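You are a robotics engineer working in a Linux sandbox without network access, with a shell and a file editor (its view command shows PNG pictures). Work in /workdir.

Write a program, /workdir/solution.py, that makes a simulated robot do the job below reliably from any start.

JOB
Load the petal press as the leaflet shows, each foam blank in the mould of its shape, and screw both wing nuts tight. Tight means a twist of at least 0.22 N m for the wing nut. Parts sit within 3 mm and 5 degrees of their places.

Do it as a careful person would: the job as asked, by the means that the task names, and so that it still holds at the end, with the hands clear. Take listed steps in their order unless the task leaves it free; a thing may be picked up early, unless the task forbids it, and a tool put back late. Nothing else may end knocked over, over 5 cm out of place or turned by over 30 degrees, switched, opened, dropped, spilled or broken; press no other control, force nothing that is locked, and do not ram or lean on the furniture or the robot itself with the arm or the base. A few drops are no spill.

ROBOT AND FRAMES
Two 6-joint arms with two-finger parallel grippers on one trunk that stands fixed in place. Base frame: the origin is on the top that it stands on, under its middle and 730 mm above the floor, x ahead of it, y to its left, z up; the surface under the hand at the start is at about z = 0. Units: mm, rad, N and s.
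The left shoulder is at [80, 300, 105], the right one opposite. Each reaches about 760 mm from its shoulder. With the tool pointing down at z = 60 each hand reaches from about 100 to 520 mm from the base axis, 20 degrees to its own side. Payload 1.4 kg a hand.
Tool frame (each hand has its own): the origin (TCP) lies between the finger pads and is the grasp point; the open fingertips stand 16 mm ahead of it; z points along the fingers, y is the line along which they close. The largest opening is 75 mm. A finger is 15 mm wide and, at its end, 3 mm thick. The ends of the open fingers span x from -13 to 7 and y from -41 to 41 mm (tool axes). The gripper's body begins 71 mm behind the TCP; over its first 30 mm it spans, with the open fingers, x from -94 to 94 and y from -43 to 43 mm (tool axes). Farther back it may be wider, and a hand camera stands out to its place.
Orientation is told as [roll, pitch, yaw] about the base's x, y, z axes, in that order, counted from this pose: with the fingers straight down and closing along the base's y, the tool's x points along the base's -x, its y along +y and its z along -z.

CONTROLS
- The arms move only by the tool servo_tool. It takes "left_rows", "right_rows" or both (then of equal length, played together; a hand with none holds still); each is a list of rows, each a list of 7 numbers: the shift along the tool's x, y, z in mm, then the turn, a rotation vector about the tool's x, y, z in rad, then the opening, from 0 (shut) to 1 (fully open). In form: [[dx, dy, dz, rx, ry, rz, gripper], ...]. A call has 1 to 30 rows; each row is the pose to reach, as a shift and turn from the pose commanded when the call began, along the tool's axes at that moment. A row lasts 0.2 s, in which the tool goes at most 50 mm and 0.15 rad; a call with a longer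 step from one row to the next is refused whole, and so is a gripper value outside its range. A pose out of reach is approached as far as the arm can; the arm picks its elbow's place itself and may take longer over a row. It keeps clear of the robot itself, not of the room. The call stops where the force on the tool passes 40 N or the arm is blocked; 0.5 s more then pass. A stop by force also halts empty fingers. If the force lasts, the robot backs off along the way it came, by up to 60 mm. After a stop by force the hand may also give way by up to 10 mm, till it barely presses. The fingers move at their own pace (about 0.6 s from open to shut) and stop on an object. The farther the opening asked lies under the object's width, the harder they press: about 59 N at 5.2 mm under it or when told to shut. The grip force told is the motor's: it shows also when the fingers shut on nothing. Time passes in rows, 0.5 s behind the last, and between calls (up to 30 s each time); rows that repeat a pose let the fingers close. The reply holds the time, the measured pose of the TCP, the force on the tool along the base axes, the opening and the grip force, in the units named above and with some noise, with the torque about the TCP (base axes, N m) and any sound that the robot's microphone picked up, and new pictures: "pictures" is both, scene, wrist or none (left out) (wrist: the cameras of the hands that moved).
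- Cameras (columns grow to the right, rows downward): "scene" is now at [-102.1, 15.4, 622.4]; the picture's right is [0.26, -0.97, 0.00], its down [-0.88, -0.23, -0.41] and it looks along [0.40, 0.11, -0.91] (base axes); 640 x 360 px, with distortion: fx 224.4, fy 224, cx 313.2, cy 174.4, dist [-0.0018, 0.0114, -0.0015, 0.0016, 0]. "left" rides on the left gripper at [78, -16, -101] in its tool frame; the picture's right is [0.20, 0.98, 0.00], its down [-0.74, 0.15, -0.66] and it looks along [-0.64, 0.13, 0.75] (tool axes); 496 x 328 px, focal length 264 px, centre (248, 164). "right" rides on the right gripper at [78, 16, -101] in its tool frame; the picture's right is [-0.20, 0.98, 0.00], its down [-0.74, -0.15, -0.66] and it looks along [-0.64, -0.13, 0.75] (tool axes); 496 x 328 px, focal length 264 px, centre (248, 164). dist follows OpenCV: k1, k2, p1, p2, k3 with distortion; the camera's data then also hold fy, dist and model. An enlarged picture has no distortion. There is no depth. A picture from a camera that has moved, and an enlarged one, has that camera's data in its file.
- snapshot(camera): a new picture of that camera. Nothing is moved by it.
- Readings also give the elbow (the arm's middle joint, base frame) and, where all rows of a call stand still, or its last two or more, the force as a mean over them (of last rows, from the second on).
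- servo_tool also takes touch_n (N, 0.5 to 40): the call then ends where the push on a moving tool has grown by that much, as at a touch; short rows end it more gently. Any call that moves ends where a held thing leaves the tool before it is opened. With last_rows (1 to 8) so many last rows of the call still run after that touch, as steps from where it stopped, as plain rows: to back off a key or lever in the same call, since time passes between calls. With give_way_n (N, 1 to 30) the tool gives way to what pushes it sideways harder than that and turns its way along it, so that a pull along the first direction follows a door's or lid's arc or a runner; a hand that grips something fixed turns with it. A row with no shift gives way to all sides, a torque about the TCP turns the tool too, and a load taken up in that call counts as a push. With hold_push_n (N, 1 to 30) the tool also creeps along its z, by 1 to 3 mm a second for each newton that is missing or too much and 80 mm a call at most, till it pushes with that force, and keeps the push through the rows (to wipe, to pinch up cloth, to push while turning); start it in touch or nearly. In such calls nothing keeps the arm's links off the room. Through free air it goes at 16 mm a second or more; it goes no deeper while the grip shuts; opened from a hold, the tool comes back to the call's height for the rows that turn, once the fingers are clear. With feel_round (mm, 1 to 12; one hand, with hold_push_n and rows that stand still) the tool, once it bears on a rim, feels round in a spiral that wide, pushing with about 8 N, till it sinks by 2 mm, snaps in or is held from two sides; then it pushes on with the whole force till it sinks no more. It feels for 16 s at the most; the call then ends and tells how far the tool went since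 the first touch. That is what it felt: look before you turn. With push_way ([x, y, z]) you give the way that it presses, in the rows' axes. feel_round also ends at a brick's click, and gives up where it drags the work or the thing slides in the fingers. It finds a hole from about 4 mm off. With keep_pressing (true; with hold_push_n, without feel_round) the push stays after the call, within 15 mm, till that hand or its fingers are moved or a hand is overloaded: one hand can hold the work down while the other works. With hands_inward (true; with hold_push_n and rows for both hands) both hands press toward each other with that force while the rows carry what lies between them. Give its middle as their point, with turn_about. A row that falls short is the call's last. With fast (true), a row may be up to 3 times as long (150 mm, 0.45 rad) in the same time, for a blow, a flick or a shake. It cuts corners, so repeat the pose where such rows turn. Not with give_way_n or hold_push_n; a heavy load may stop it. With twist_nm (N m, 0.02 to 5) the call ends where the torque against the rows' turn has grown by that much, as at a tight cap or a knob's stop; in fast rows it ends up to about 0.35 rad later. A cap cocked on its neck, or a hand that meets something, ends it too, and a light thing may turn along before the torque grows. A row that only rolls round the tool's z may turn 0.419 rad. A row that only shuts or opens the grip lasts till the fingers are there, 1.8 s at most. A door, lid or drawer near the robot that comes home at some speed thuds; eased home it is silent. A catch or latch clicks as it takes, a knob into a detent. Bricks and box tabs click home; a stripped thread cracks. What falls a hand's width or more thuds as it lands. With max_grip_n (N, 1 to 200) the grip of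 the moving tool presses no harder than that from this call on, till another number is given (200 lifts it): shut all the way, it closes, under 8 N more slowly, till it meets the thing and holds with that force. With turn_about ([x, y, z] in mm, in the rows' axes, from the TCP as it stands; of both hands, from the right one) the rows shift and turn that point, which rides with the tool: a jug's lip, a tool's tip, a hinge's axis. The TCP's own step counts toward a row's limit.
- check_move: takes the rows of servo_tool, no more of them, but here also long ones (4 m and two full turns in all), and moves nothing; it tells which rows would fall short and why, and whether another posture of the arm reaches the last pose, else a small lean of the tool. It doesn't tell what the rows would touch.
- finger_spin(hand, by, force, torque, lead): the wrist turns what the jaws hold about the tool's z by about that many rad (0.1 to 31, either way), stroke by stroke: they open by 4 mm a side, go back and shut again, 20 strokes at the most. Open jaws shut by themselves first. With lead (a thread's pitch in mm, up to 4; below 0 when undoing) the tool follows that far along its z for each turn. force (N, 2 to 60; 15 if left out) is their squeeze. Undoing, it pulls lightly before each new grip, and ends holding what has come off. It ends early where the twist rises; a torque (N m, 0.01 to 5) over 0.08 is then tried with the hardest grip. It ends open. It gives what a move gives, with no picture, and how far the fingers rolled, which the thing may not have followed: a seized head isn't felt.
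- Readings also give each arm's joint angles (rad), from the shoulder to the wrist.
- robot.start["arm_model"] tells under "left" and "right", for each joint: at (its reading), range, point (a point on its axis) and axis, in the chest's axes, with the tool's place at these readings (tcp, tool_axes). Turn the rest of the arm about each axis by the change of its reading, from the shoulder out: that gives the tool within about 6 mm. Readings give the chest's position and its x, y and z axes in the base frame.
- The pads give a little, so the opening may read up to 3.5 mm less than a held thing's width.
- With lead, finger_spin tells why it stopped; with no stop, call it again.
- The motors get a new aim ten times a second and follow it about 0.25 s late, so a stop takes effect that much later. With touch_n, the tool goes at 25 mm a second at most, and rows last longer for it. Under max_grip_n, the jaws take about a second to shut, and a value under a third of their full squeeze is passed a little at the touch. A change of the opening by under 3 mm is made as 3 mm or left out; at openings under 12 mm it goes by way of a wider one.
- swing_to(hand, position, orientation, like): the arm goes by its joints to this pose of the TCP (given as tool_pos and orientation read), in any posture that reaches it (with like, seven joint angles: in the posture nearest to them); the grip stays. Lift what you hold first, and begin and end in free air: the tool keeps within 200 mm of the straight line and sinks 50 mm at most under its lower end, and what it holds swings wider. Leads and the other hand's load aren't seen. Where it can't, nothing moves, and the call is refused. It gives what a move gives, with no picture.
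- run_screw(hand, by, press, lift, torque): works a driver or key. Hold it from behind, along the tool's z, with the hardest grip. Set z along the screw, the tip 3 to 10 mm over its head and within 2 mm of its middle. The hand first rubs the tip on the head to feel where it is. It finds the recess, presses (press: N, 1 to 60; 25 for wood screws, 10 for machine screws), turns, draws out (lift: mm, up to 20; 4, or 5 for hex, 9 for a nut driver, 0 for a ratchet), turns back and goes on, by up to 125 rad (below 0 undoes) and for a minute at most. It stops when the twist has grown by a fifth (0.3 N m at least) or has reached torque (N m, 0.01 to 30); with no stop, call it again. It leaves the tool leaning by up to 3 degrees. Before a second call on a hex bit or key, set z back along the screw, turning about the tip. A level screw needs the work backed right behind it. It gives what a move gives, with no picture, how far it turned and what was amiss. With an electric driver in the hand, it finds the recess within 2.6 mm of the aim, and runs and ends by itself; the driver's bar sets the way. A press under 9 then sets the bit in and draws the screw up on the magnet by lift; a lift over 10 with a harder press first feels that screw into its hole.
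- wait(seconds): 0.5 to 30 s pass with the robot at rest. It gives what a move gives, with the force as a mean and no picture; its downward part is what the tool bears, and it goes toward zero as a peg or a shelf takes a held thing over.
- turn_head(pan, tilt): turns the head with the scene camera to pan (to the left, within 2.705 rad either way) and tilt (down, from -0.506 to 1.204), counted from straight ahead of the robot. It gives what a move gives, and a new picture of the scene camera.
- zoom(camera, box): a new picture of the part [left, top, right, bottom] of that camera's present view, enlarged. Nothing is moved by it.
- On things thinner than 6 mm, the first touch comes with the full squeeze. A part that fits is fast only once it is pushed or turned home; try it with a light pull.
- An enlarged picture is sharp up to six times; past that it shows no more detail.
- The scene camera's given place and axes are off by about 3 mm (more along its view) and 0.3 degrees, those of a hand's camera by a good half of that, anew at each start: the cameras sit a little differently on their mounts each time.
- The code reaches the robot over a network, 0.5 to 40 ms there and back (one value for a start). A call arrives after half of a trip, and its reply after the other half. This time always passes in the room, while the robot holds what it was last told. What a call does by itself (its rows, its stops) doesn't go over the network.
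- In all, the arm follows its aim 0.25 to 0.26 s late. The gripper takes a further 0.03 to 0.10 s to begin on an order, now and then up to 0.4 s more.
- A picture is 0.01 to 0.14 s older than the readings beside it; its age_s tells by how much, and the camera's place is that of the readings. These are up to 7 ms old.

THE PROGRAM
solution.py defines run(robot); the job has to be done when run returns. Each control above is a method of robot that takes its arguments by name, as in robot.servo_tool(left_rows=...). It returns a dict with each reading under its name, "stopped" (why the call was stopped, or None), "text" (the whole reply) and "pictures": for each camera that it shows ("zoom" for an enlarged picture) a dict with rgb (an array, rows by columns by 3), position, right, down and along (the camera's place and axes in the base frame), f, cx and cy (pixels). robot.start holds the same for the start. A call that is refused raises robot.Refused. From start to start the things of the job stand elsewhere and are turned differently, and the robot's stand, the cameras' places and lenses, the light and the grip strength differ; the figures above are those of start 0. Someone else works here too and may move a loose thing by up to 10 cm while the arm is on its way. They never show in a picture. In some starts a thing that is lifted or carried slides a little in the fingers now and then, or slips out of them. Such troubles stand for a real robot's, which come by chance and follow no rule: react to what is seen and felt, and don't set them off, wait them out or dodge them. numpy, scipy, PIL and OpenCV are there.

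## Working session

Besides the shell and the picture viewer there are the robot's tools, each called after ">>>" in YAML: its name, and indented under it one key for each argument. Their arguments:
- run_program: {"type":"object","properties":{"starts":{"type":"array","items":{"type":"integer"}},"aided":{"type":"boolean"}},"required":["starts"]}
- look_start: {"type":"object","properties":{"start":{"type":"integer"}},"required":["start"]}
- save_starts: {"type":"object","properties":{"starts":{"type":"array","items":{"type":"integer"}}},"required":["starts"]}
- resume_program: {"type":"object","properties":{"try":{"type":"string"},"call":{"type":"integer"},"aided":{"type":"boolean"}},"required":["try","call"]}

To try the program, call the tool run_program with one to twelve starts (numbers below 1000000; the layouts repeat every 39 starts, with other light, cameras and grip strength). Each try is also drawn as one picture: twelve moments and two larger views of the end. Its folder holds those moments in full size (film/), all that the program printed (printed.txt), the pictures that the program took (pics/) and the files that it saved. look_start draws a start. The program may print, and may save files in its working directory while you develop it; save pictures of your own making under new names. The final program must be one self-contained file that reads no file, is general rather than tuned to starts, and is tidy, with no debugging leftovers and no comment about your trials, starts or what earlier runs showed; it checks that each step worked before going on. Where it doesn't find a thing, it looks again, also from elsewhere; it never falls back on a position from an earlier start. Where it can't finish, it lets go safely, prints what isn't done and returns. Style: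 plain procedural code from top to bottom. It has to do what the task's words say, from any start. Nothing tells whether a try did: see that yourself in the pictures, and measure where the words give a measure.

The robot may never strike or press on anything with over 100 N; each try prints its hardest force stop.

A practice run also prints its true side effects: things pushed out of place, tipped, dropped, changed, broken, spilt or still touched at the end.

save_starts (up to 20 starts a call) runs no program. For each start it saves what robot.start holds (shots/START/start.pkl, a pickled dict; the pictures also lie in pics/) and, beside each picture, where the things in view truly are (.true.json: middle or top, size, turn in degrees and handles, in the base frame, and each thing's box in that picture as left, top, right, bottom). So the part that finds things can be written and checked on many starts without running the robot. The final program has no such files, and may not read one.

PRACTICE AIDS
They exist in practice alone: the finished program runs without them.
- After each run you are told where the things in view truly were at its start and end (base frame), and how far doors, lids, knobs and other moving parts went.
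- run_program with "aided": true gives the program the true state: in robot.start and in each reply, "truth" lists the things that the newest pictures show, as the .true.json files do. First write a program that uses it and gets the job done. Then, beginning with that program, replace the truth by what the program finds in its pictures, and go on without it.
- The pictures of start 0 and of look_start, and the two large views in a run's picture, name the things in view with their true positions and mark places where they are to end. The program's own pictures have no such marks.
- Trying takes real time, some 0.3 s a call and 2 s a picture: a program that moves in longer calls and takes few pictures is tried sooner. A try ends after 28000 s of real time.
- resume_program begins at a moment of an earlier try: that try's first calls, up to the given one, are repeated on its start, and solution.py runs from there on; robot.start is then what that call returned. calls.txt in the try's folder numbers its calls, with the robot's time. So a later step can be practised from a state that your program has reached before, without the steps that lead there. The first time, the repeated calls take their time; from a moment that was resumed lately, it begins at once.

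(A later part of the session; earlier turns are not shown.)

```bash
cd /workdir && cat src/7_handling.py
```

```text
# ---------------------------------------------------------------- looking with the hands

def look(hand, *names):
    """Takes a picture with a hand's camera and fits these things in it. True if the first one is there."""
    view = snapshot(hand)
    return [observe(view, name) for name in names][0]


def look_closely(hand, name, *others):
    """As look, in an enlarged picture round the first thing."""
    view = zoom(hand, apply(thing_pose(name), SHAPES[name].points), 2.2)
    return [observe(view, each) for each in (name, *others)][0]


def viewpoints(hand, target, distance):
    """The postures in which a hand's camera has the target in front of it, clear of the fingers."""
    world, found = obstacles(hand), []
    outward = np.arctan2(*(target - ARM_FOOT[hand])[1::-1])
    ahead = apply(MOUNT[hand], np.array([0, -0.22, 0.975]) * distance)
    for roll, lean, side in product((0, -40, 40, -80, 80), (0, -30, -15, 15, 30, 45), (0, -20, 20)):
        T = pose(target, (0, 0, outward)) @ turn(y=-lean * DEG) @ turn(x=side * DEG) @ turn(z=roll * DEG) @ DOWN @ pose(-ahead)
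        q = joints_for(hand, T)
        steep = (target - apply(T, MOUNT[hand][:3, 3]))[2] < -0.6 * distance
        if steep and joint_room(q) > 4 * DEG and clearance(hand, q, world) > 28:
            found.append(q)
    return found


def calibrate(hand, name, count):
    """Learns an arm's errors by looking at a thing from postures that differ as much as they can."""
    centre = apply(thing_pose(name), SHAPES[name].points.mean(axis=0) * 0.6)
    postures = [q for distance in (230, 290) for q in viewpoints(hand, centre, distance)]
    used, seen = [], 0
    while postures and seen < count and len(used) < 2 * count:
        if used:
            postures.sort(key=lambda q: min(norm((q - u) * (2, 2, 2, 1, 2, 1)) for u in used))
        else:
            postures.sort(key=lambda q: abs(q[5]) + abs(q[4]) + abs(q[1:4].sum() - 2.8), reverse=True)
        used.append(postures.pop())
        travel(hand, used[-1], hold=3)
        view = snapshot(hand)
        if len(used) <= 2:
            observe(view, "fingers")
        seen += observe(view, name, 0.62)
    return seen > 0


# ---------------------------------------------------------------- choosing grasps

def tool_on(along, depth, lean):
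    """The tool with its fingertips at (along, 0, depth), its camera toward +x and leaning down by so many degrees."""
    return shift(along, 0, depth + 6 * abs(np.sin(lean * DEG))) @ turn(y=lean * DEG) @ turn(x=np.pi) @ shift(z=-FINGERTIP)


@lru_cache(maxsize=None)
def grasps(kind):
    """The tool's poses on a thing, all closing across its y, each with its cost."""
    if kind == "plate":
        return [(tool_on(x, 3, lean), abs(x - 40) / 25 + abs(lean) / 15)
                for x, lean in product(range(-70, 71, 10), (0, 12, -12, 24, -24, 35))]
    if kind == "nut":  # by the tips of its wings; the lean is counted from its axis
        return [(shift(z=15.5) @ turn(y=lean * DEG) @ turn(x=np.pi) @ shift(z=5.5 - FINGERTIP), abs(abs(lean) % 90 - 45) / 45)
                for lean in (0, 20, -20, 54, 58, 62, 66, -60, -64, -68, 75, -75, 90, -90, 105, -105)]
    return [(tool_on(0, -2.5 - 6 * abs(np.sin(lean * DEG)) * (kind == "washer"), lean), abs(lean) / 10)
            for lean in (0, 8, -8, 16, -16, 19, 22, -22, 28, 35, -35)]


def same_poses(name, T):
    """The poses in which a thing looks as it does at T."""
    count = 12 if kind_of(name) == "washer" else 2
    return [T @ turn(z=2 * np.pi * k / count) for k in range(count)]


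def resting_pose(name):
    """The pose at which a thing is gripped. A nut that has rolled onto a wing is gripped as if it lay level."""
    T = thing_pose(name)
    if kind_of(name) == "nut" and abs(T[2, 2]) < 0.5:
        return T @ turn(z=np.arctan(T[2, 1] / T[2, 0]))
    return T


def open_width(name):
    return round(min(grip_width(name) + 14, FULL_OPENING))


def strain(hand, poses, opening, world, leeway=0.0):
    """How poorly the tool fits at these poses: 0 with room to spare, infinite if not at all."""
    spare, clear, body = np.inf, np.inf, hand_shape(hand, opening)
    for T in poses:
        spare = min(spare, joint_room(joints_for(hand, T)) / DEG + leeway)
        clear = min(clear, (apply(T, body.corners)[:, 2] + np.where(body.corners[:, 2] > -50, 12, -BOARD_H)).min() + leeway)
        if spare < 1.5 or clear < 3:
            return np.inf
    clear = min(clear, *(room(body, T, world) + leeway for T in poses))
    return np.inf if clear < 2.5 else 10 * np.exp(-(spare - 1.5) / 2.5) + 10 * np.exp(-(clear - 2.5) / 2.5)


def easiest(hand, name, T, grasp, rises, world, leeway=0.0):
    """The least strain of a grasp on a thing at T and at these heights above, and the same pose that gives it."""
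    return min(((strain(hand, [shift(z=rise) @ same @ grasp for rise in rises], open_width(name), world, leeway), same)
                for same in same_poses(name, T)), key=lambda option: option[0])


def present_way(name):
    """The way in which a thing is held, at the cost of the grasp that is most like it."""
    grasp = inv(held_pose(name))
    cost = min(grasps(kind_of(name)), key=lambda option: norm(between(grasp, option[0]) * (1, 1, 1, 60, 60, 60)))[1]
    return SimpleNamespace(hand=S.things[name].holder, grasp=grasp, cost=cost)


def ways_at(name, poses, rises, only=None):
    """The hands and grasps that can hold a thing at one of these poses, cheapest first."""
    found = []
    for hand in [only.hand] if only else HANDS:
        world = obstacles(hand, name)
        for grasp, cost in [(only.grasp, only.cost)] if only else grasps(kind_of(name)):
            effort, same = min((easiest(hand, name, T, grasp, rises, world, 1.5 * bool(only)) for T in poses), key=lambda option: option[0])
            found.append(SimpleNamespace(hand=hand, grasp=grasp, pose=same, cost=cost + effort))
    return sorted([way for way in found if np.isfinite(way.cost)], key=lambda way: way.cost)


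def best_way(name, T, ways, world):
    """Of these ways, the cheapest one that can also hold the thing at T: its whole cost, the way and the same pose."""
    best = (np.inf, None, None)
    for way in ways:
        if way.cost < best[0]:
            effort, same = easiest(way.hand, name, T, way.grasp, (0, 20), world)
            best = min(best, (way.cost + effort, way, same), key=lambda option: option[0])
    return best


def free_places(name, world):
    """Poses at which a thing can be laid down between the arms, each with its price, cheapest first."""
    rest = shift(z=HUB_R) @ turn(y=np.pi / 2) if kind_of(name) == "nut" else pose()
    spread_out = apply(rest, SHAPES[name].points[::3]) * (1.1, 1.25, 0)
    found, random = [], np.random.default_rng(0)
    for x, y, yaw in random.uniform((60, -220, 0), (340, 260, 2 * np.pi), (900, 3)):
        T = pose((x, y, 0), (0, 0, yaw))
        heights = at_points(S.ground, apply(T, spread_out)[None])
        if np.isnan(heights).mean() > 0.15:
            continue
        uneven = np.nanmax(heights) - np.nanmin(heights) > 1
        T = shift(z=np.nanmax(heights)) @ T @ rest
        clear = room(SHAPES[name], T, world)
        if clear > 10 and (kind_of(name) == "plate" or not uneven):
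            found.append((T, 3 * uneven + 10 * np.isnan(heights).mean() + (30 - clear) / 8))
    return sorted(found, key=lambda place: place[1])


def best_relay(name, takes, ways, world):
    """Where one of the takes can lay a thing down so that one of the ways can take it up:
    the whole cost, that take and the pose."""
    best = (np.inf, None, None)
    for count, (T, price) in enumerate(free_places(name, world) if takes else ()):
        if best[0] < takes[0].cost + ways[0].cost + 1.5 + count / 15:
            break
        onward = best_way(name, T, ways[:30], world)[0]
        if price + onward + takes[0].cost < best[0]:
            cost, way, same = best_way(name, T, takes[:30], world)
            best = min(best, (price + onward + cost, way, same), key=lambda option: option[0])
    return best


# ---------------------------------------------------------------- taking and putting

GRIP_FORCE = {"plate": 200, "blank": 4, "washer": 15, "nut": 30}
ROUGHLY = spread(1.5, 1.5, 1.2, 2, 2, 2)


def turn_anchor(name, D):
    """Renames a thing's axes by a turn D that leaves its shape the same."""
    F = np.eye(len(S.x))
    F[np.ix_(S.slot[name], S.slot[name])] = block_diag(D[:3, :3].T, D[:3, :3].T)
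    S.things[name].anchor = S.things[name].anchor @ D
    S.x, S.P = F @ S.x, F @ S.P @ F.T


def approach(hand, T, height, *asides):
    """Goes above a tool pose, or as near to that as the arm gets, shifted by one of the asides to have it in view."""
    world = obstacles(hand)
    for rise, aside in product((height, 0.6 * height, 0.3 * height), (*asides, (0, 0, 0))):
        q = leaning_joints(hand, shift(z=rise) @ T @ pose(aside), 25)
        if q is not None and clearance(hand, q, world) > 6:
            return travel(hand, q)
    return travel(hand, np.clip(joints_for(hand, shift(z=0.5 * height) @ T), JOINT_LOW, JOINT_HIGH))


def rise(hand, height, step=15):
    q = leaning_joints(hand, shift(z=height) @ tool_pose(hand), 20)
    straight(hand, shift(z=height) @ tool_pose(hand) if q is None else tool_at(hand, q), step)


def sight(hand, name):
    """Measures a thing where it lies. If it isn't there, it is forgotten, unless this picture shows where it is."""
    if look(hand, name) is False:
        del S.things[name]
        recognise(table_map([snapshot(hand)]), hand, name)
        raise Setback(f"the {name} isn't where it was")


def look_at_load(hand, name):
    """Measures how a thing sits in the fingers, where it may have slid."""
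    for doubt in (spread(0.4, 0.1, 0.4, 0.3, 0.7, 0.3), spread(8, 1, 4, 2, 12, 4)):
        loosen(name, doubt)
        if look(hand, name):
            return True
    return False


def take(hand, name, grasp):
    """Measures a thing where it lies, grips it and lifts it."""
    arm, world, T = S.arms[hand], obstacles(hand, name), resting_pose(name)
    turn_anchor(name, inv(T) @ easiest(hand, name, T, grasp, (0, 20), world)[1])
    arm.grip = open_width(name) / FULL_OPENING
    approach(hand, resting_pose(name) @ grasp, 70, (25, 0, 0))
    sight(hand, name)
    if np.isinf(strain(hand, [resting_pose(name) @ grasp], open_width(name), obstacles(hand, name), 1.5)):
        raise Setback(f"the {name} needs another grasp")
    straight(hand, shift(z=24) @ resting_pose(name) @ grasp, 25)
    sight(hand, name)
    straight(hand, resting_pose(name) @ grasp, 9)
    align(hand, resting_pose(name) @ grasp, (0, 0, FINGERTIP), ROUGHLY, 6)
    set_grip(hand, 0, 3, max_grip_n=GRIP_FORCE[kind_of(name)])
    print(f"   gripped {name}: {arm.opening:.1f} of {grip_width(name):.1f}, {S.reply[hand + '_gripper_force']} N")  #D
    if not (0.6 if name in BLANKS else 0.85) * grip_width(name) < arm.opening < grip_width(name) + 4:
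        set_grip(hand, open_width(name), 3, max_grip_n=200)
        rise(hand, 40)
        loosen(name, spread(5, 5, 2, 3, 3, 8))
        raise Setback(f"the fingers have missed the {name}")
    attach(name, hand)
    loosen(name, spread(1, 3, 1, 2, 2, 3) + spread(0, 0, 0, 0, 0, 15) * (kind_of(name) == "nut"))
    insist(lambda x: held_pose(name, x)[1, [3, 0, 2]], (0.4, 1 * DEG, 1.5 * DEG), name)
    rise(hand, 25, 8)
    look_at_load(hand, name)
    print("   held", fmt(between(inv(grasp), held_pose(name))))  #D


def release(hand, name, sigma, holder=None):
    """Opens the fingers; the thing may shift by sigma as it comes to rest."""
    attach(name, holder)
    set_grip(hand, open_width(name), 3, max_grip_n=200)
    loosen(name, sigma)


def put_down(hand, name, T):
    approach(hand, T @ inv(held_pose(name)), 35)
    look_at_load(hand, name)
    straight(hand, shift(z=4) @ T @ inv(held_pose(name)), 10)
    straight(hand, shift(z=-2) @ T @ inv(held_pose(name)), 3, learn=False)
    release(hand, name, spread(2, 2, 2, 4, 2, 3) * (3 if kind_of(name) == "nut" else 1))
    rise(hand, 45)
    sight(hand, name)


def hook_poses(hand, name):
    """The poses in which the shut fingers stand behind a thing's nearer end, and have drawn it toward the arm."""
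    T, points, world = thing_pose(name), SHAPES[name].points, obstacles(hand, name)
    end = min(apply(T, np.outer((-0.6, 0.6), (points[:, 0].max(), 0, 0))), key=lambda p: norm(p - ARM_FOOT[hand]))
    line = pose(ARM_FOOT[hand], (0, 0, np.arctan2(*(end - ARM_FOOT[hand])[1::-1])))
    out, aside, up = apply(inv(line) @ T, points).T
    behind = (out > out[np.abs(aside) < 10].max() - 15) & (np.abs(aside) < 10)
    tip = line @ shift(out[behind].max() + 14, 0, 0.65 * up[behind].min() + 0.35 * up[behind].max() - 1.5)
    options = []
    for lean, roll in product(range(10, 46, 5), (90, -90)):
        hooked = tip @ turn(y=-lean * DEG) @ DOWN @ turn(z=roll * DEG) @ shift(z=-FINGERTIP)
        poses = [shift(z=20) @ hooked, hooked, pose(-55 * line[:3, 0]) @ hooked]
        options.append((strain(hand, poses[:2], 0, world) + strain(hand, poses[2:], 0, []) + lean / 10, poses))
    cost, poses = min(options, key=lambda option: option[0])
    if np.isinf(cost):
        raise Setback(f"the {name} is out of reach")
    return poses


def draw_nearer(name):
    hand = min(HANDS, key=lambda each: norm(thing_pose(name)[:3, 3] - ARM_FOOT[each]))
    S.arms[hand].grip = 0.0
    approach(hand, hook_poses(hand, name)[0], 15)
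    sight(hand, name)
    for T in hook_poses(hand, name):
        straight(hand, T, 7, learn=False)
    rise(hand, 35)
    if not find(name):
        raise Setback(f"the {name} isn't to be found")


def fetch(name, seats, rises):
    """Takes a thing up so that it can be held at one of the seats, if need be after laying it down elsewhere.
    Gives the hand and that seat."""
    ways = ways_at(name, seats, rises)
    for _ in range(7 if ways else 0):
        world, held = obstacles("left", name), S.things[name].holder in HANDS
        if held:
            takes = [present_way(name)]
            way = next(iter(ways_at(name, seats, rises, takes[0])), None)
            cost = way.cost if way else np.inf
        else:
            cost, way, _ = best_way(name, resting_pose(name), ways, world)
            takes = ways_at(name, [resting_pose(name)], (0, 20))
        detour, first, place = best_relay(name, takes if cost > 9 + ways[0].cost else [], ways, world)
        print(f"   plan {name}: {len(ways)} ways from {ways[0].cost:.1f}, direct {cost:.1f}, relay {detour:.1f}")  #D
        direct = cost < detour + 5
        if not takes:
            draw_nearer(name)
        elif np.isinf(min(cost, detour)):
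            break
        elif held and direct:
            return way.hand, way.pose
        elif held:
            print("   relay", place[:3, 3], heading(place) / DEG)  #D
            put_down(first.hand, name, place)
        else:
            way = way if direct else first
            print("   way", way.hand, fmt(between(turn(x=np.pi), way.grasp)))  #D
            take(way.hand, name, way.grasp)
    raise Setback(f"the {name} is out of reach")
```

```bash
cd /workdir && cat src/8_job.py src/9_run.py; cat dev/debug.py dev/r0.py dev/resume.sh build.sh
```

```text
# ---------------------------------------------------------------- loading the press

def sink(hand, depth):
    """Lowers the tool by the shoulder alone, so that the other joints keep their places."""
    q = S.arms[hand].q
    rate = (forward(hand, q + (0, 1e-4, 0, 0, 0, 0)) - forward(hand, q))[2, 3] / 1e-4
    return drive(hand, [q - np.array([0, depth / rate, 0, 0, 0, 0]) * k / 3 for k in (1, 2, 3)], learn=False)


def sinking_drift(hand, point, depth):
    """How far a point of the tool moves sideways while the shoulder lowers it."""
    here, there = (apply(forward(hand, S.arms[hand].q + (0, d, 0, 0, 0, 0)), point) for d in (0, 1e-4))
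    return (there - here) * (1, 1, 0) * depth / (here - there)[2]


def in_press(name):
    """A thing's pose in the frame of the press's base."""
    return inv(thing_pose("base")) @ thing_pose(name)


def doubt_between(name, target, reach):
    """How uncertain it is where a thing stands over a target, at this distance from its middle."""
    J = pose_jacobian(lambda x: inv(thing_pose(target, x)) @ thing_pose(name, x), name, target)
    return np.sqrt(np.diag(J @ S.P @ J.T) @ (1, 1, 0, 0, 0, reach ** 2))


def look_at_press(hand, name, *others):
    """Measures the held thing and the press in one picture, and by the head too if the hand sees little."""
    loosen(name, spread(0.3, 0.1, 0.3, 0.2, 0.5, 0.2))
    view = snapshot(hand)
    if not observe(view, name) and not look_at_load(hand, name):
        raise Setback(f"the {name} doesn't show in the fingers")
    seen = [observe(view, each) for each in ("base", *others)]
    if False in seen and True not in seen:
        raise Setback("the press isn't where it was") if not find_press(hand) else Setback("the press has been moved")
    print("   doubt", doubt_between(name, "base", 70)); show_rel(name, "base")  #D
    if kind_of(name) == "plate":
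        view = zoom("scene", apply(thing_pose(name), SHAPES[name].points * (1.1, 1.5, -3)))
        observe(view, name, 0.65)
        observe(view, "base", 0.65)
        print("   doubt", doubt_between(name, "base", 70)); show_rel(name, "base")  #D


def find_press(hand):
    """Looks for the press round where it was, with this hand's camera and then with the head's."""
    loosen("base", spread(30, 30, 0, 0, 0, 5))
    if look(hand, "base"):
        return True
    loosen("base", spread(40, 40, 0, 0, 0, 5))
    for each in HANDS:
        park(each)
    return observe(zoom("scene", apply(thing_pose("base"), SHAPES["base"].points * (2, 3, 1))), "base")


def hold_over(hand, name, target, seat, gap, reach):
    """Brings a held thing gap mm over its seat on the target, so that sinking will bring it there.
    reach is how far from the thing's middle its fit matters."""
    tolerance = spread(0.5, 0.5, 2, 1.5, 1.5, min(0.5 / reach / DEG, 8))
    for _ in range(4):
        point = held_pose(name)[:3, 3]
        goal = pose((0, 0, gap) - sinking_drift(hand, point, gap)) @ thing_pose(target) @ seat @ inv(held_pose(name))
        align(hand, goal, point, tolerance)
        look_at_press(hand, name, *{target} - {"base"})
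        off = between(thing_pose(target) @ seat, thing_pose(name))
        off[:3] += (thing_pose(target) @ seat)[:3, :3].T @ sinking_drift(hand, point, off[2])
        print("   off", fmt(off))  #D
        if norm(off[:2]) + reach * abs(off[5]) < 0.85:
            break


def bring_to_press(hand, name, seat):
    """Carries a thing to a little above the studs, beside its seat where it would hide them."""
    top = shift(z=STUD_TOP - seat[2, 3]) @ seat
    aside = np.array([0, -3 * MOUNT[hand][1, 3], 0]) * (kind_of(name) == "plate")
    approach(hand, shift(z=4) @ thing_pose("base") @ top @ inv(held_pose(name)), 18, aside, -1.3 * aside)
    look_at_press(hand, name)
    return top


def slide_on(hand, name, seat):
    """Threads a held thing on the studs and lowers it to its seat, given in the base's frame."""
    top, plate = bring_to_press(hand, name, seat), kind_of(name) == "plate"
    for attempt in range(5):
        straight(hand, shift(z=10) @ thing_pose("base") @ top @ inv(held_pose(name)), 20, hold=0)
        straight(hand, shift(z=5) @ thing_pose("base") @ top @ inv(held_pose(name)))
        hold_over(hand, name, "base", top, 5, STUD_X if plate else 1)
        sink(hand, in_press(name)[2, 3] - STUD_TOP + (10 if plate else 8))
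        loosen(name, spread(1, 0.2, 1, 0.5, 3, 0.3))
        loosen("base", spread(0.3, 0.3, 0, 0, 0, 0.2))
        look_at_press(hand, name)
        show_rel(name, "base")  #D
        if apply(in_press(name), np.array([(-STUD_X, 0, 0), (STUD_X, 0, 0)]) * plate)[:, 2].max() < STUD_TOP - 3:
            break
    else:
        raise Setback(f"the {name} won't go on the studs")
    goal = thing_pose("base") @ seat @ inv(held_pose(name))
    if in_press(name)[2, 3] > seat[2, 3] + 12:
        straight(hand, shift(z=6) @ goal, 10, learn=False)
    straight(hand, shift(z=-1.5) @ goal, 4, learn=False)
    show_rel(name, "base")  #D
    release(hand, name, spread(0.5, 0.5, 1, 1, 1, 0.5), "base")
    set_thing(name, seat, spread(0.7, 0.7, 3, 1, 1, 0.5 if plate else 10), "base")
    loosen("base", spread(2, 2, 0, 0, 0, 1))
    rise(hand, max(STUD_TOP + 10 - seat[2, 3], 30))
    view = snapshot(hand)
    observe(view, "base")
    seen = observe(view, name)
    show_rel(name, "base")  #D
    return seen


def lay_in(hand, name, mould, seat):
    """Lays a held blank in the mould's hollow; seat is its pose on the top of the mould, in the base's frame."""
    bring_to_press(hand, name, seat)
    over = turn(z=np.pi * (np.cos(heading(inv(in_press(mould)) @ seat)) < 0)) @ shift(z=PLATE_H)
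    approach(hand, thing_pose(mould) @ over @ inv(held_pose(name)), 30)
    look_at_press(hand, name, mould)
    straight(hand, shift(z=6) @ thing_pose(mould) @ over @ inv(held_pose(name)), 8)
    hold_over(hand, name, mould, over @ shift(z=2), 4, 0.6 * BLANKS[name][0])
    sink(hand, 5)
    look_at_press(hand, name, mould)
    show_rel(name, mould)  #D
    release(hand, name, spread(1, 1, 3, 2, 2, 2), "base")
    S.things[name].anchor = shift(z=-4) @ S.things[name].anchor
    rise(hand, 30)
    view = snapshot(hand)
    observe(view, mould)
    seen = observe(view, name)
    show_rel(name, mould)  #D
    return seen


def load(name, seat, mould=None):
    """Fetches a thing and puts it in the press."""
    base, kind = thing_pose("base"), kind_of(name)
    seats = [base @ seat @ turn(z=yaw * DEG) for yaw in range(0, 180, 15 if kind == "nut" else 180)]
    over_studs = STUD_TOP + 8 - seat[2, 3]
    hand, place = fetch(name, seats, (6, 30) if mould else (6 * (kind == "washer"), over_studs / 2, over_studs))
    seat = inv(base) @ place
    return lay_in(hand, name, mould, seat) if mould else slide_on(hand, name, seat)


# ---------------------------------------------------------------- screwing a nut down

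FORK_GAP, FORK_PLAY, FORK_LIFT = 23, 40 * DEG, 22  # the fingers stand on both sides of the hub and push the wings


def fork_frame(fork):
    """The tool's axes at the nut's middle, leaning outward, before the roll."""
    centre = apply(thing_pose(fork.nut), (0, 0, 12))
    return pose(centre, (0, 0, np.arctan2(*(centre - ARM_FOOT[fork.hand])[1::-1]))) @ turn(y=-fork.lean) @ DOWN


def fork_pose(fork, roll, lift=0):
    return shift(z=lift) @ fork_frame(fork) @ turn(z=roll) @ turn(y=-fork.dip) @ shift(4, 0, 6 - FINGERTIP)


def fork_roll(fork, across):
    """The roll at which the fingers stand apart along this direction."""
    x, y = np.linalg.solve(fork_frame(fork)[:2, :2], across[:2])
    return np.arctan2(-x, y)


def plan_fork(name):
    """The hand that can best turn a nut, how it leans, how it dips its camera, and its first and last roll."""
    best, fork = np.inf, None
    for hand, lean, dip, span, middle in product(HANDS, range(-10, 31, 5), (0, 8, 16), (208, 196), (0, -4, 4, -8, 8)):
        cost = abs(lean) / 5 + dip / 8 + (208 - span) / 4
        option = SimpleNamespace(nut=name, hand=hand, lean=lean * DEG, dip=dip * DEG,
                                 first=(middle - span / 2) * DEG, last=(middle + span / 2) * DEG)
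        rolls = np.linspace(option.first, option.last, 9)
        cost += strain(hand, [fork_pose(option, roll, lift) for lift in (FORK_LIFT, -7) for roll in rolls], FORK_GAP, []) if cost < best else 0
        if cost < best:
            best, fork = cost, option
    print("   fork", round(best, 1), fork and (fork.hand, np.array([fork.lean, fork.dip, fork.first, fork.last]) / DEG))  #D
    if fork is None:
        raise Setback(f"the {name} is out of reach")
    return fork


def press_home(fork):
    """Turns on in small steps and measures the twist. True once it is well above what counts as tight."""
    hand, first = fork.hand, fork_roll(fork, tool_pose(fork.hand)[:3, 1])
    for roll in np.arange(first + 3 * DEG, min(first + 35 * DEG, fork.last + 6 * DEG), 1.5 * DEG):
        if not drive(hand, [joints_for(hand, fork_pose(fork, roll))], hold=3, learn=False):
            return False
        print(f"   twist {roll / DEG:.0f} {forces(hand)}")  #D
        if S.reply[hand + "_wrist_torque"][2] > 2.1 * TIGHT and S.reply[hand + "_gripper_force"] > 5:
            return True
    return False


def screw(name):
    """Runs a nut down in half turns, lifting the fork over its wings to go back, and makes it tight."""
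    fork = plan_fork(name)
    hand = fork.hand
    S.arms[hand].grip = FORK_GAP / FULL_OPENING

    def sweep(start, end, lift, step, **options):
        rolls = np.linspace(start, end, 2 + int(abs(end - start) / step))
        return drive(hand, [joints_for(hand, fork_pose(fork, roll, lift)) for roll in rolls], 1, **options)

    for stroke in range(24):
        earliest = fork.first - 30 * DEG
        wings = (fork_roll(fork, thing_pose(name)[:3, 0]) - earliest) % np.pi + earliest
        start = max(wings, fork.first)
        if stroke == 0:
            travel(hand, joints_for(hand, fork_pose(fork, start, FORK_LIFT)))
            look(hand, name, "base")
        else:
            sweep(fork_roll(fork, tool_pose(hand)[:3, 1]), start, FORK_LIFT, 0.135)
        straight(hand, fork_pose(fork, start), 8, learn=False)
        tight = not sweep(start, fork.last, 0, 0.09, twist_nm=0.2) and press_home(fork)
        end = fork_roll(fork, tool_pose(hand)[:3, 1])
        sweep(end, end - 20 * DEG, 0, 0.12)
        straight(hand, fork_pose(fork, end - 20 * DEG, FORK_LIFT), 12, learn=False)
        turned = max(end - FORK_PLAY - wings, 0)
        turn_anchor(name, turn(z=-turned))
        S.things[name].anchor = shift(z=-PITCH * turned / (2 * np.pi)) @ S.things[name].anchor
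        loosen(name, spread(0.2, 0.2, 0.3, 0.3, 0.3, 10))
        loosen("base", spread(0.3, 0.3, 0, 0, 0, 0.2))
        if not look(hand, name, "base"):
            loosen(name, spread(1, 1, 2, 0, 0, 45))
            look(hand, name)
        print(f"   stroke {stroke} wings {wings / DEG:.0f} end {end / DEG:.0f} z {in_press(name)[2, 3]:.1f} tight {tight}")  #D
        if tight:
            return True
    return False




# ---------------------------------------------------------------- the job

def begin(robot):
    """Finds the kit and learns the errors of both arms."""
    S.robot, S.reply = robot, robot.start
    start_arms()
    start_filter()
    S.lenses = {hand: as_view(hand, robot.start["pictures"][hand]) for hand in HANDS}
    S.lenses["scene"] = as_view("scene", take_reply(robot.turn_head(pan=0.15, tilt=1.05))["pictures"]["scene"])
    charts = maps_from_everywhere()
    first = next(charts)[0]
    for name in SHAPES:
        recognise(first, "scene", name)
    note_surroundings(first)
    for hand in HANDS:
        calibrate(hand, "base", 4)
    find(*(name for name in SHAPES if name not in S.things))


def steps():
    """The leaflet's steps: each thing with its seat in the base's frame and, for a blank, its mould."""
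    level = BASE_H
    for colour, blank in LAYERS:
        yield colour + " mould", shift(z=level), None
        yield blank, shift(z=level + PLATE_H), colour + " mould"
        yield colour + " cover", shift(z=level + PLATE_H), None
        level += 2 * PLATE_H
    yield "bar", shift(z=level), None
    far = max((-STUD_X, STUD_X), key=lambda x: norm(apply(thing_pose("base"), (x, 0, 0)) - ARM_FOOT["left"]))
    for kind, height in (("washer", level + BAR_H), ("nut", THREAD_TOP)):
        yield kind + " 1", shift(far, 0, height), None
        yield kind + " 2", shift(-far, 0, height), None


def persist(step, name, *details):
    """Does a step with a thing, beginning it again after each setback."""
    for tries_left in range(7, -1, -1):
        try:
            if name not in S.things and not find(name):
                raise Setback(f"the {name} isn't to be found")
            return step(name, *details)
        except Setback as setback:
            print("! setback:", setback)  #D
            if not tries_left:
                raise


def run(robot):
    begin(robot)
    for name, seat, mould in steps():
        checkpoint(name.replace(" ", "_"))  #D
        print("STEP", name)  #D
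        persist(load, name, seat, mould)
        if kind_of(name) == "nut":
            persist(screw, name)
    for hand in HANDS:
        park(hand)


# ================================================================ development helpers
import pickle, time
np.set_printoptions(precision=2, suppress=True, linewidth=200)
DBG = SimpleNamespace(n=0, save=True, truth={})


def fmt(d):
    return np.r_[d[:3], d[3:] / DEG]


def debug_fit(view, name, body, Z, found, chi):
    DBG.n += 1
    ok = hasattr(found, "d")
    print(f"   fit#{DBG.n} {view.camera} {name}: " + (f"q={found.quality:.2f} n={found.count} chi={chi:.1f} d={fmt(found.d)}" if ok else "not in view"))
    if not DBG.save:
        return
    im = cv2.resize(view.rgb, None, fx=2, fy=2, interpolation=cv2.INTER_CUBIC)
    bl = blockers_for(view, name)
    for T, col in ((Z, (255, 0, 255)),) + (((nudge(Z, found.d), (0, 255, 0)),) if ok else ()):
        E, _ = visible_edges(view, body, T, bl)
        for u, v in project(view, apply(T, E[:, :3])) * 2:
            im[int(v) - 1:int(v) + 1, int(u) - 1:int(u) + 1] = col
    cv2.imwrite(f"fit{DBG.n:03d}_{name.replace(' ', '_')}.jpg", im[..., ::-1], [1, 85])


def dev_start(robot):
    S.robot, S.reply = robot, robot.start
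    start_arms()
    start_filter()
    S.lenses = {c: as_view(c, robot.start["pictures"][c]) for c in robot.start["pictures"]}


def truth_things(robot, noise=1.0):
    """Things from the practice truth, as a survey would give them."""
    rng = np.random.default_rng(0)
    seen = {}
    for t in DBG.all_truth:
        seen[(t["name"], tuple(t["centre"]))] = t
    L = list(seen.values())
    def of(n, key): return sorted([t for t in L if t["name"] == n], key=key)
    named = {"base": of("press base", lambda t: 0)[0], "bar": of("clamp bar", lambda t: 0)[0]}
    for n in BLANKS:
        if of(n + " blank", lambda t: 0): named[n] = of(n + " blank", lambda t: 0)[0]
    named.update(zip(("teal mould", "blue mould", "orange mould"), of("petal mould", lambda t: t["centre"][0])))
    named.update(zip(("teal cover", "orange cover", "blue cover"), of("mould cover", lambda t: t["centre"][0])))
    named.update(zip(("washer 1", "washer 2"), of("washer", lambda t: -t["centre"][1])))
    named.update(zip(("nut 1", "nut 2"), of("wing nut", lambda t: -t["centre"][1])))
    DBG.named = named
    for n, t in named.items():
        T = pose(t["centre"], (0, 0, t["yaw"] * DEG))
        sig = spread(2, 2, 2, 4, 4, 2)
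        if n.startswith("nut"):
            T = T @ turn(x=np.pi / 2) @ shift(z=-11) @ turn(z=np.pi / 2); sig = spread(2, 2, 2, 5, 3, 12)
        else:
            T = T @ shift(z=-t["size"][2] / 2)
        if n == "base": sig = spread(2, 2, 0.2, 0.05, 0.05, 1)
        set_thing(n, T, sig)


def gather_truth(reply):
    DBG.all_truth = getattr(DBG, "all_truth", []) + list(reply.get("truth") or [])


def show_truth(reply, *words):
    for t in reply.get("truth") or []:
        if any(w in t["name"] for w in words):
            print("   TRUTH", {k: v for k, v in t.items() if k not in ("box", "size")})


def show_state(hand):
    sd = np.sqrt(np.diag(S.P))
    for key in (hand + " zeros", hand + " sag"):
        print("  ", key, S.x[S.slot[key]] / DEG, "+-", sd[S.slot[key]] / DEG)
    print("   foot", S.x[S.slot[hand + " foot"]], "+-", sd[S.slot[hand + " foot"]])
    for key in (hand + " mount", "scene"):
        print("  ", key, fmt(S.x[S.slot[key]]), "+-", fmt(sd[S.slot[key]]))


def show_thing(name):
    T = thing_pose(name); sd = np.sqrt(np.diag(S.P))[S.slot[name]]
    print("   THING", name, T[:3, 3], "yaw", round(heading(T) / DEG, 1), "z-axis", T[:3, 2], "+-", fmt(sd))


import builtins
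LOG = open("log.txt", "w") if __name__ != "offline" else None


def print(*a):
    if LOG is None:
        return builtins.print(*a)
    builtins.print(*a, file=LOG, flush=True)
    if a and isinstance(a[0], str) and a[0].startswith("!"):
        builtins.print(*a)


def show_rel(a, b):
    D = inv(thing_pose(b)) @ thing_pose(a)
    if D[0, 0] < 0: D = D @ turn(z=np.pi)
    print(f"   REL {a} on {b}", fmt(between(pose(), D)))


def dev_setup(robot, hands=("left",)):
    dev_start(robot)
    gather_truth(robot.start)
    for hand in HANDS:
        travel(hand, PARKED)
    r = take_reply(robot.turn_head(pan=0.15, tilt=1.05))
    gather_truth(r)
    S.lenses["scene"] = as_view("scene", r["pictures"]["scene"])
    truth_things(robot)
    for n in S.things:
        observe(zoom("scene", apply(thing_pose(n), SHAPES[n].points)), n)


def checkpoint(tag):
    state = {k: v for k, v in vars(S).items() if k not in ("robot",)}
    def plain(v):
        if isinstance(v, SimpleNamespace): return v
        return v
    state["reply"] = {k: v for k, v in S.reply.items() if k != "pictures"}
    pickle.dump((state, vars(DBG)), open(f"{tag}.pkl", "wb"))
    print("CHECKPOINT", tag, "time", S.reply["time_s"])


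def restore(robot, path):
    state, dbg = pickle.load(open(path, "rb"))
    vars(S).update(state); vars(DBG).update(dbg); S.robot = robot


def forces(hand="left"):
    r = S.reply
    return f"t={r['time_s']:.0f} F={np.array(r[hand + '_contact_force'])} M={np.array(r[hand + '_wrist_torque'])} w={r[hand + '_width']} g={r[hand + '_gripper_force']}"


def checkpoint(tag):
    state = {k: v for k, v in vars(S).items() if k not in ("robot",)}
    state["reply"] = {k: v for k, v in S.reply.items() if k != "pictures"}
    pickle.dump((state, vars(DBG)), open(f"{tag}.pkl", "wb"))
    print("CHECKPOINT", tag, "time", S.reply["time_s"], "call", getattr(S.robot, "count", 0))


class Counter:
    def __init__(self, robot, count=0):
        self._r, self.count, self.Refused, self.start = robot, count, robot.Refused, robot.start
    def __getattr__(self, name):
        f = getattr(self._r, name)
        def call(**k):
            self.count += 1
            r = f(**k)
            for line in r["text"].split("\n"):
                if "sound" in line or "heard" in line: print("   SOUND", line)
            if name == "snapshot":
                for t in r.get("truth") or []:
                    key = (t["name"], tuple(t["centre"]), t["yaw"], t["tilt"])
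                    if key not in DBG.truth and DBG.truth.get("on"): print("   TRUTH", *key)
                    DBG.truth[key] = 1
            return r
        return call


real_run, real_begin = run, begin


def begin(robot):
    real_begin(robot)
    DBG.truth["on"] = 1
    for hand in HANDS: show_state(hand)


def run(robot):
    try:
        real_run(Counter(robot))
    except Setback as e:
        print("! SETBACK", e)
#!/bin/bash
# dev/resume.sh RUNPREFIX STEP [LASTSTEP] -> builds a solution that resumes at a checkpoint; prints try and call
cd /workdir
d=$(ls -d runs/$1* | head -1); tag=${2// /_}
call=$(grep "CHECKPOINT $tag " $d/log.txt | head -1 | awk '{print $NF}')
cat > /tmp/resume.py <<P


real_steps = steps


def begin(robot):
    restore(robot, "/workdir/$d/$tag.pkl")
    robot.count = $call


def steps():
    names = [s[0] for s in real_steps()]
    return list(real_steps())[names.index("$2"):names.index("${3:-nut 2}") + 1]
P
./build.sh dev/r0.py /tmp/resume.py $4
echo "try=$d call=$call"
#!/bin/bash
# ./build.sh            -> final solution (debug lines stripped)
# ./build.sh dev/x.py   -> development build
cd /workdir
if [ -z "$1" ]; then cat src/[1-9]*.py | grep -v '#D$' > solution.py
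else cat src/[1-9]*.py dev/debug.py "$@" > solution.py; fi
python3 dev/lint.py; wc -l solution.py
```

```bash
cd /workdir && ls runs | tail -8; sed -n '/STEP blue mould/,/STEP leaf/p' runs/036_start7/log.txt | cut -c1-190
```

```text
031_start6
032_start7
033_start7
034_start7
035_start3
035_start7
036_start3
036_start7
STEP blue mould
   plan blue mould: 5 ways from 9.4, direct 9.4, relay inf
   way left [ 32.91   0.   -17.94  -0.   -12.    -0.  ]
   travel right legs=2 checks=3 margin=-0 least 30 ends 30 30
   travel left legs=1 checks=1 margin=-0 least 30 ends 30 30
   fit#28 left blue mould: q=0.87 n=239 chi=0.7 d=[-1.94 -0.55 -1.03 -0.06  0.05  0.02]
   fit#29 left blue mould: q=0.87 n=223 chi=0.9 d=[ 0.38 -0.55  0.08 -0.03 -0.05 -0.05]
     try [-3.1  -5.74 -1.04 -0.9   0.59  0.01] [-0.    0.   -0.   -1.4   0.42  0.11] [-0.12  0.08 -0.24  0.1   0.01  0.05] [0.25 0.25 0.25 0.25 0.25 0.25]
     try [-2.95 -5.07 -0.77 -0.85  0.57 -0.01] [-0.   -0.   -0.   -1.27  0.33  0.08] [-0.08  0.04 -0.09 -0.57  0.15 -0.02] [0.25 0.25 0.25 0.25 0.25 0.25]
     try [-1.62 -2.61 -0.81 -0.33  0.3   0.06] [-0.    0.   -0.   -0.67  0.14 -0.  ] [ 0.08 -0.   -0.03 -0.38 -0.01 -0.02] [0.25 0.25 0.25 0.42 0.34 0.25]
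     try [-0.21 -1.38 -0.68 -0.04  0.02  0.05] [-0.    0.   -0.   -0.26  0.19  0.11] [-0.03 -0.13  0.17 -0.32  0.07 -0.02] [0.25 0.25 0.25 0.38 0.41 0.33]
   align 4 [ 0.15 -0.58 -0.63  0.2  -0.12  0.09]
   gripped blue mould: 55.8 of 56.0, 53.8 N
   TRUTH petal mould (360.0, 644.0, 32.0) -120.0 5
   fit#30 left blue mould: q=0.86 n=225 chi=0.6 d=[ 0.12 -0.33  0.11 -0.31  0.03  0.27]
   held [-0.52 -0.22  0.59 -0.31 -0.2   0.25]
   plan blue mould: 5 ways from 9.4, direct 7.4, relay inf
   travel left legs=1 checks=1 margin=-1 least 13 ends 13 19
   TRUTH petal mould (447.0, 205.0, 146.0) 107.0 3
   TRUTH leaflet (648.0, 159.0, 133.0) -89.0 0
   fit#31 left blue mould: q=0.79 n=225 chi=0.1 d=[ 0.13 -0.02  0.14 -0.09 -0.05  0.01]
   fit#32 left base: q=0.80 n=126 chi=0.7 d=[ 0.14 -0.88 -0.36 -0.09 -0.07  0.04]
   doubt 0.8495092787584705
   REL blue mould on base [  3.71 -49.92 140.5   -2.87   1.51   0.56]
   fit#33 scene blue mould: q=0.84 n=229 chi=1.6 d=[ 0.77 -0.01 -0.07  0.33 -0.05  0.02]
   fit#34 scene base: q=0.81 n=181 chi=1.9 d=[-0.01  0.23 -0.47 -0.08 -0.02  0.  ]
   doubt 0.5492676095657054
   REL blue mould on base [  4.27 -49.99 140.77  -2.56   1.46   0.58]
     try [ 2.21 -0.57 -4.53  0.1   0.45  0.03] [-0.   -0.76 -0.    0.46 -0.   -0.  ] [ 0.12 -1.07  0.3   0.62 -0.17  0.11] [0.25 0.25 0.25 0.38 0.41 0.33]
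     try [-1.68 -0.16  0.13 -0.03  0.29 -0.1 ] [-0.   -0.   -0.   -0.35  0.17 -0.  ] [ 0.04  0.11 -0.12 -0.5   0.26 -0.04] [0.25 0.25 0.25 0.29 0.36 0.33]
     try [ 0.71 -0.2   0.19  0.05 -0.17 -0.05] [-0.   -0.   -0.    0.16 -0.   -0.  ] [ 0.08  0.02 -0.03  0.24 -0.07  0.  ] [0.25 0.25 0.25 0.24 0.36 0.33]
   align 3 [ 0.01 -0.35  0.21  0.04 -0.02 -0.09]
   TRUTH petal mould (400.0, 188.0, 129.0) 106.0 0
   fit#35 left blue mould: q=0.83 n=225 chi=0.2 d=[-0.01 -0.07  0.04 -0.01  0.15  0.05]
   fit#36 left base: q=0.87 n=65 chi=0.7 d=[ 0.1   0.6  -0.47  0.06 -0.04  0.09]
   doubt 0.8927136909786356
   REL blue mould on base [ -0.31  -0.19 123.63  -0.13   0.14  -0.11]
   fit#37 scene blue mould: q=0.85 n=225 chi=1.6 d=[ 0.83  0.09 -0.46  0.16 -0.11  0.07]
   fit#38 scene base: q=0.86 n=240 chi=0.2 d=[-0.05  0.05 -0.14  0.01 -0.02 -0.01]
   doubt 0.5122145184570831
   REL blue mould on base [  0.43  -0.15 123.34   0.02   0.03  -0.04]
   off [ 0.31 -0.34  5.34  0.02  0.03 -0.04]
   TRUTH petal mould (400.0, 187.0, 108.0) 106.0 3
   fit#39 left blue mould: q=0.84 n=203 chi=0.1 d=[ 0.05 -0.03  0.18 -0.15  0.08  0.05]
   fit#40 left base: q=0.74 n=97 chi=0.7 d=[-0.2  -0.5  -0.01 -0.04  0.04  0.1 ]
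   doubt 0.7199495404882568
   REL blue mould on base [  0.46  -0.27 103.11   3.03  -1.75   0.07]
   fit#41 scene blue mould: q=0.86 n=214 chi=0.6 d=[-0.07  0.01 -0.5   0.12 -0.08 -0.01]
   fit#42 scene base: q=0.83 n=322 chi=2.2 d=[ 0.01 -0.38  0.03  0.19 -0.04  0.01]
   doubt 0.5121405782937386
   REL blue mould on base [  0.39  -0.11 102.68   3.09  -1.8    0.05]
   REL blue mould on base [  0.39  -0.11 102.68   3.09  -1.8    0.05]
   REL blue mould on base [ 0.86  0.87 14.4   0.22 -0.06 -0.02]
   TRUTH petal mould (399.0, 188.0, 20.0) 106.0 0
   fit#43 left base: q=0.86 n=219 chi=0.8 d=[ 1.06  0.81 -0.56  0.08 -0.1  -0.12]
   fit#44 left blue mould: q=0.91 n=132 chi=0.5 d=[ 0.05  0.49  0.99 -0.1   0.15  0.06]
   REL blue mould on base [ 0.01  0.38 14.93 -0.1   0.14  0.05]
CHECKPOINT leaf time 133.3 call 86
STEP leaf
```

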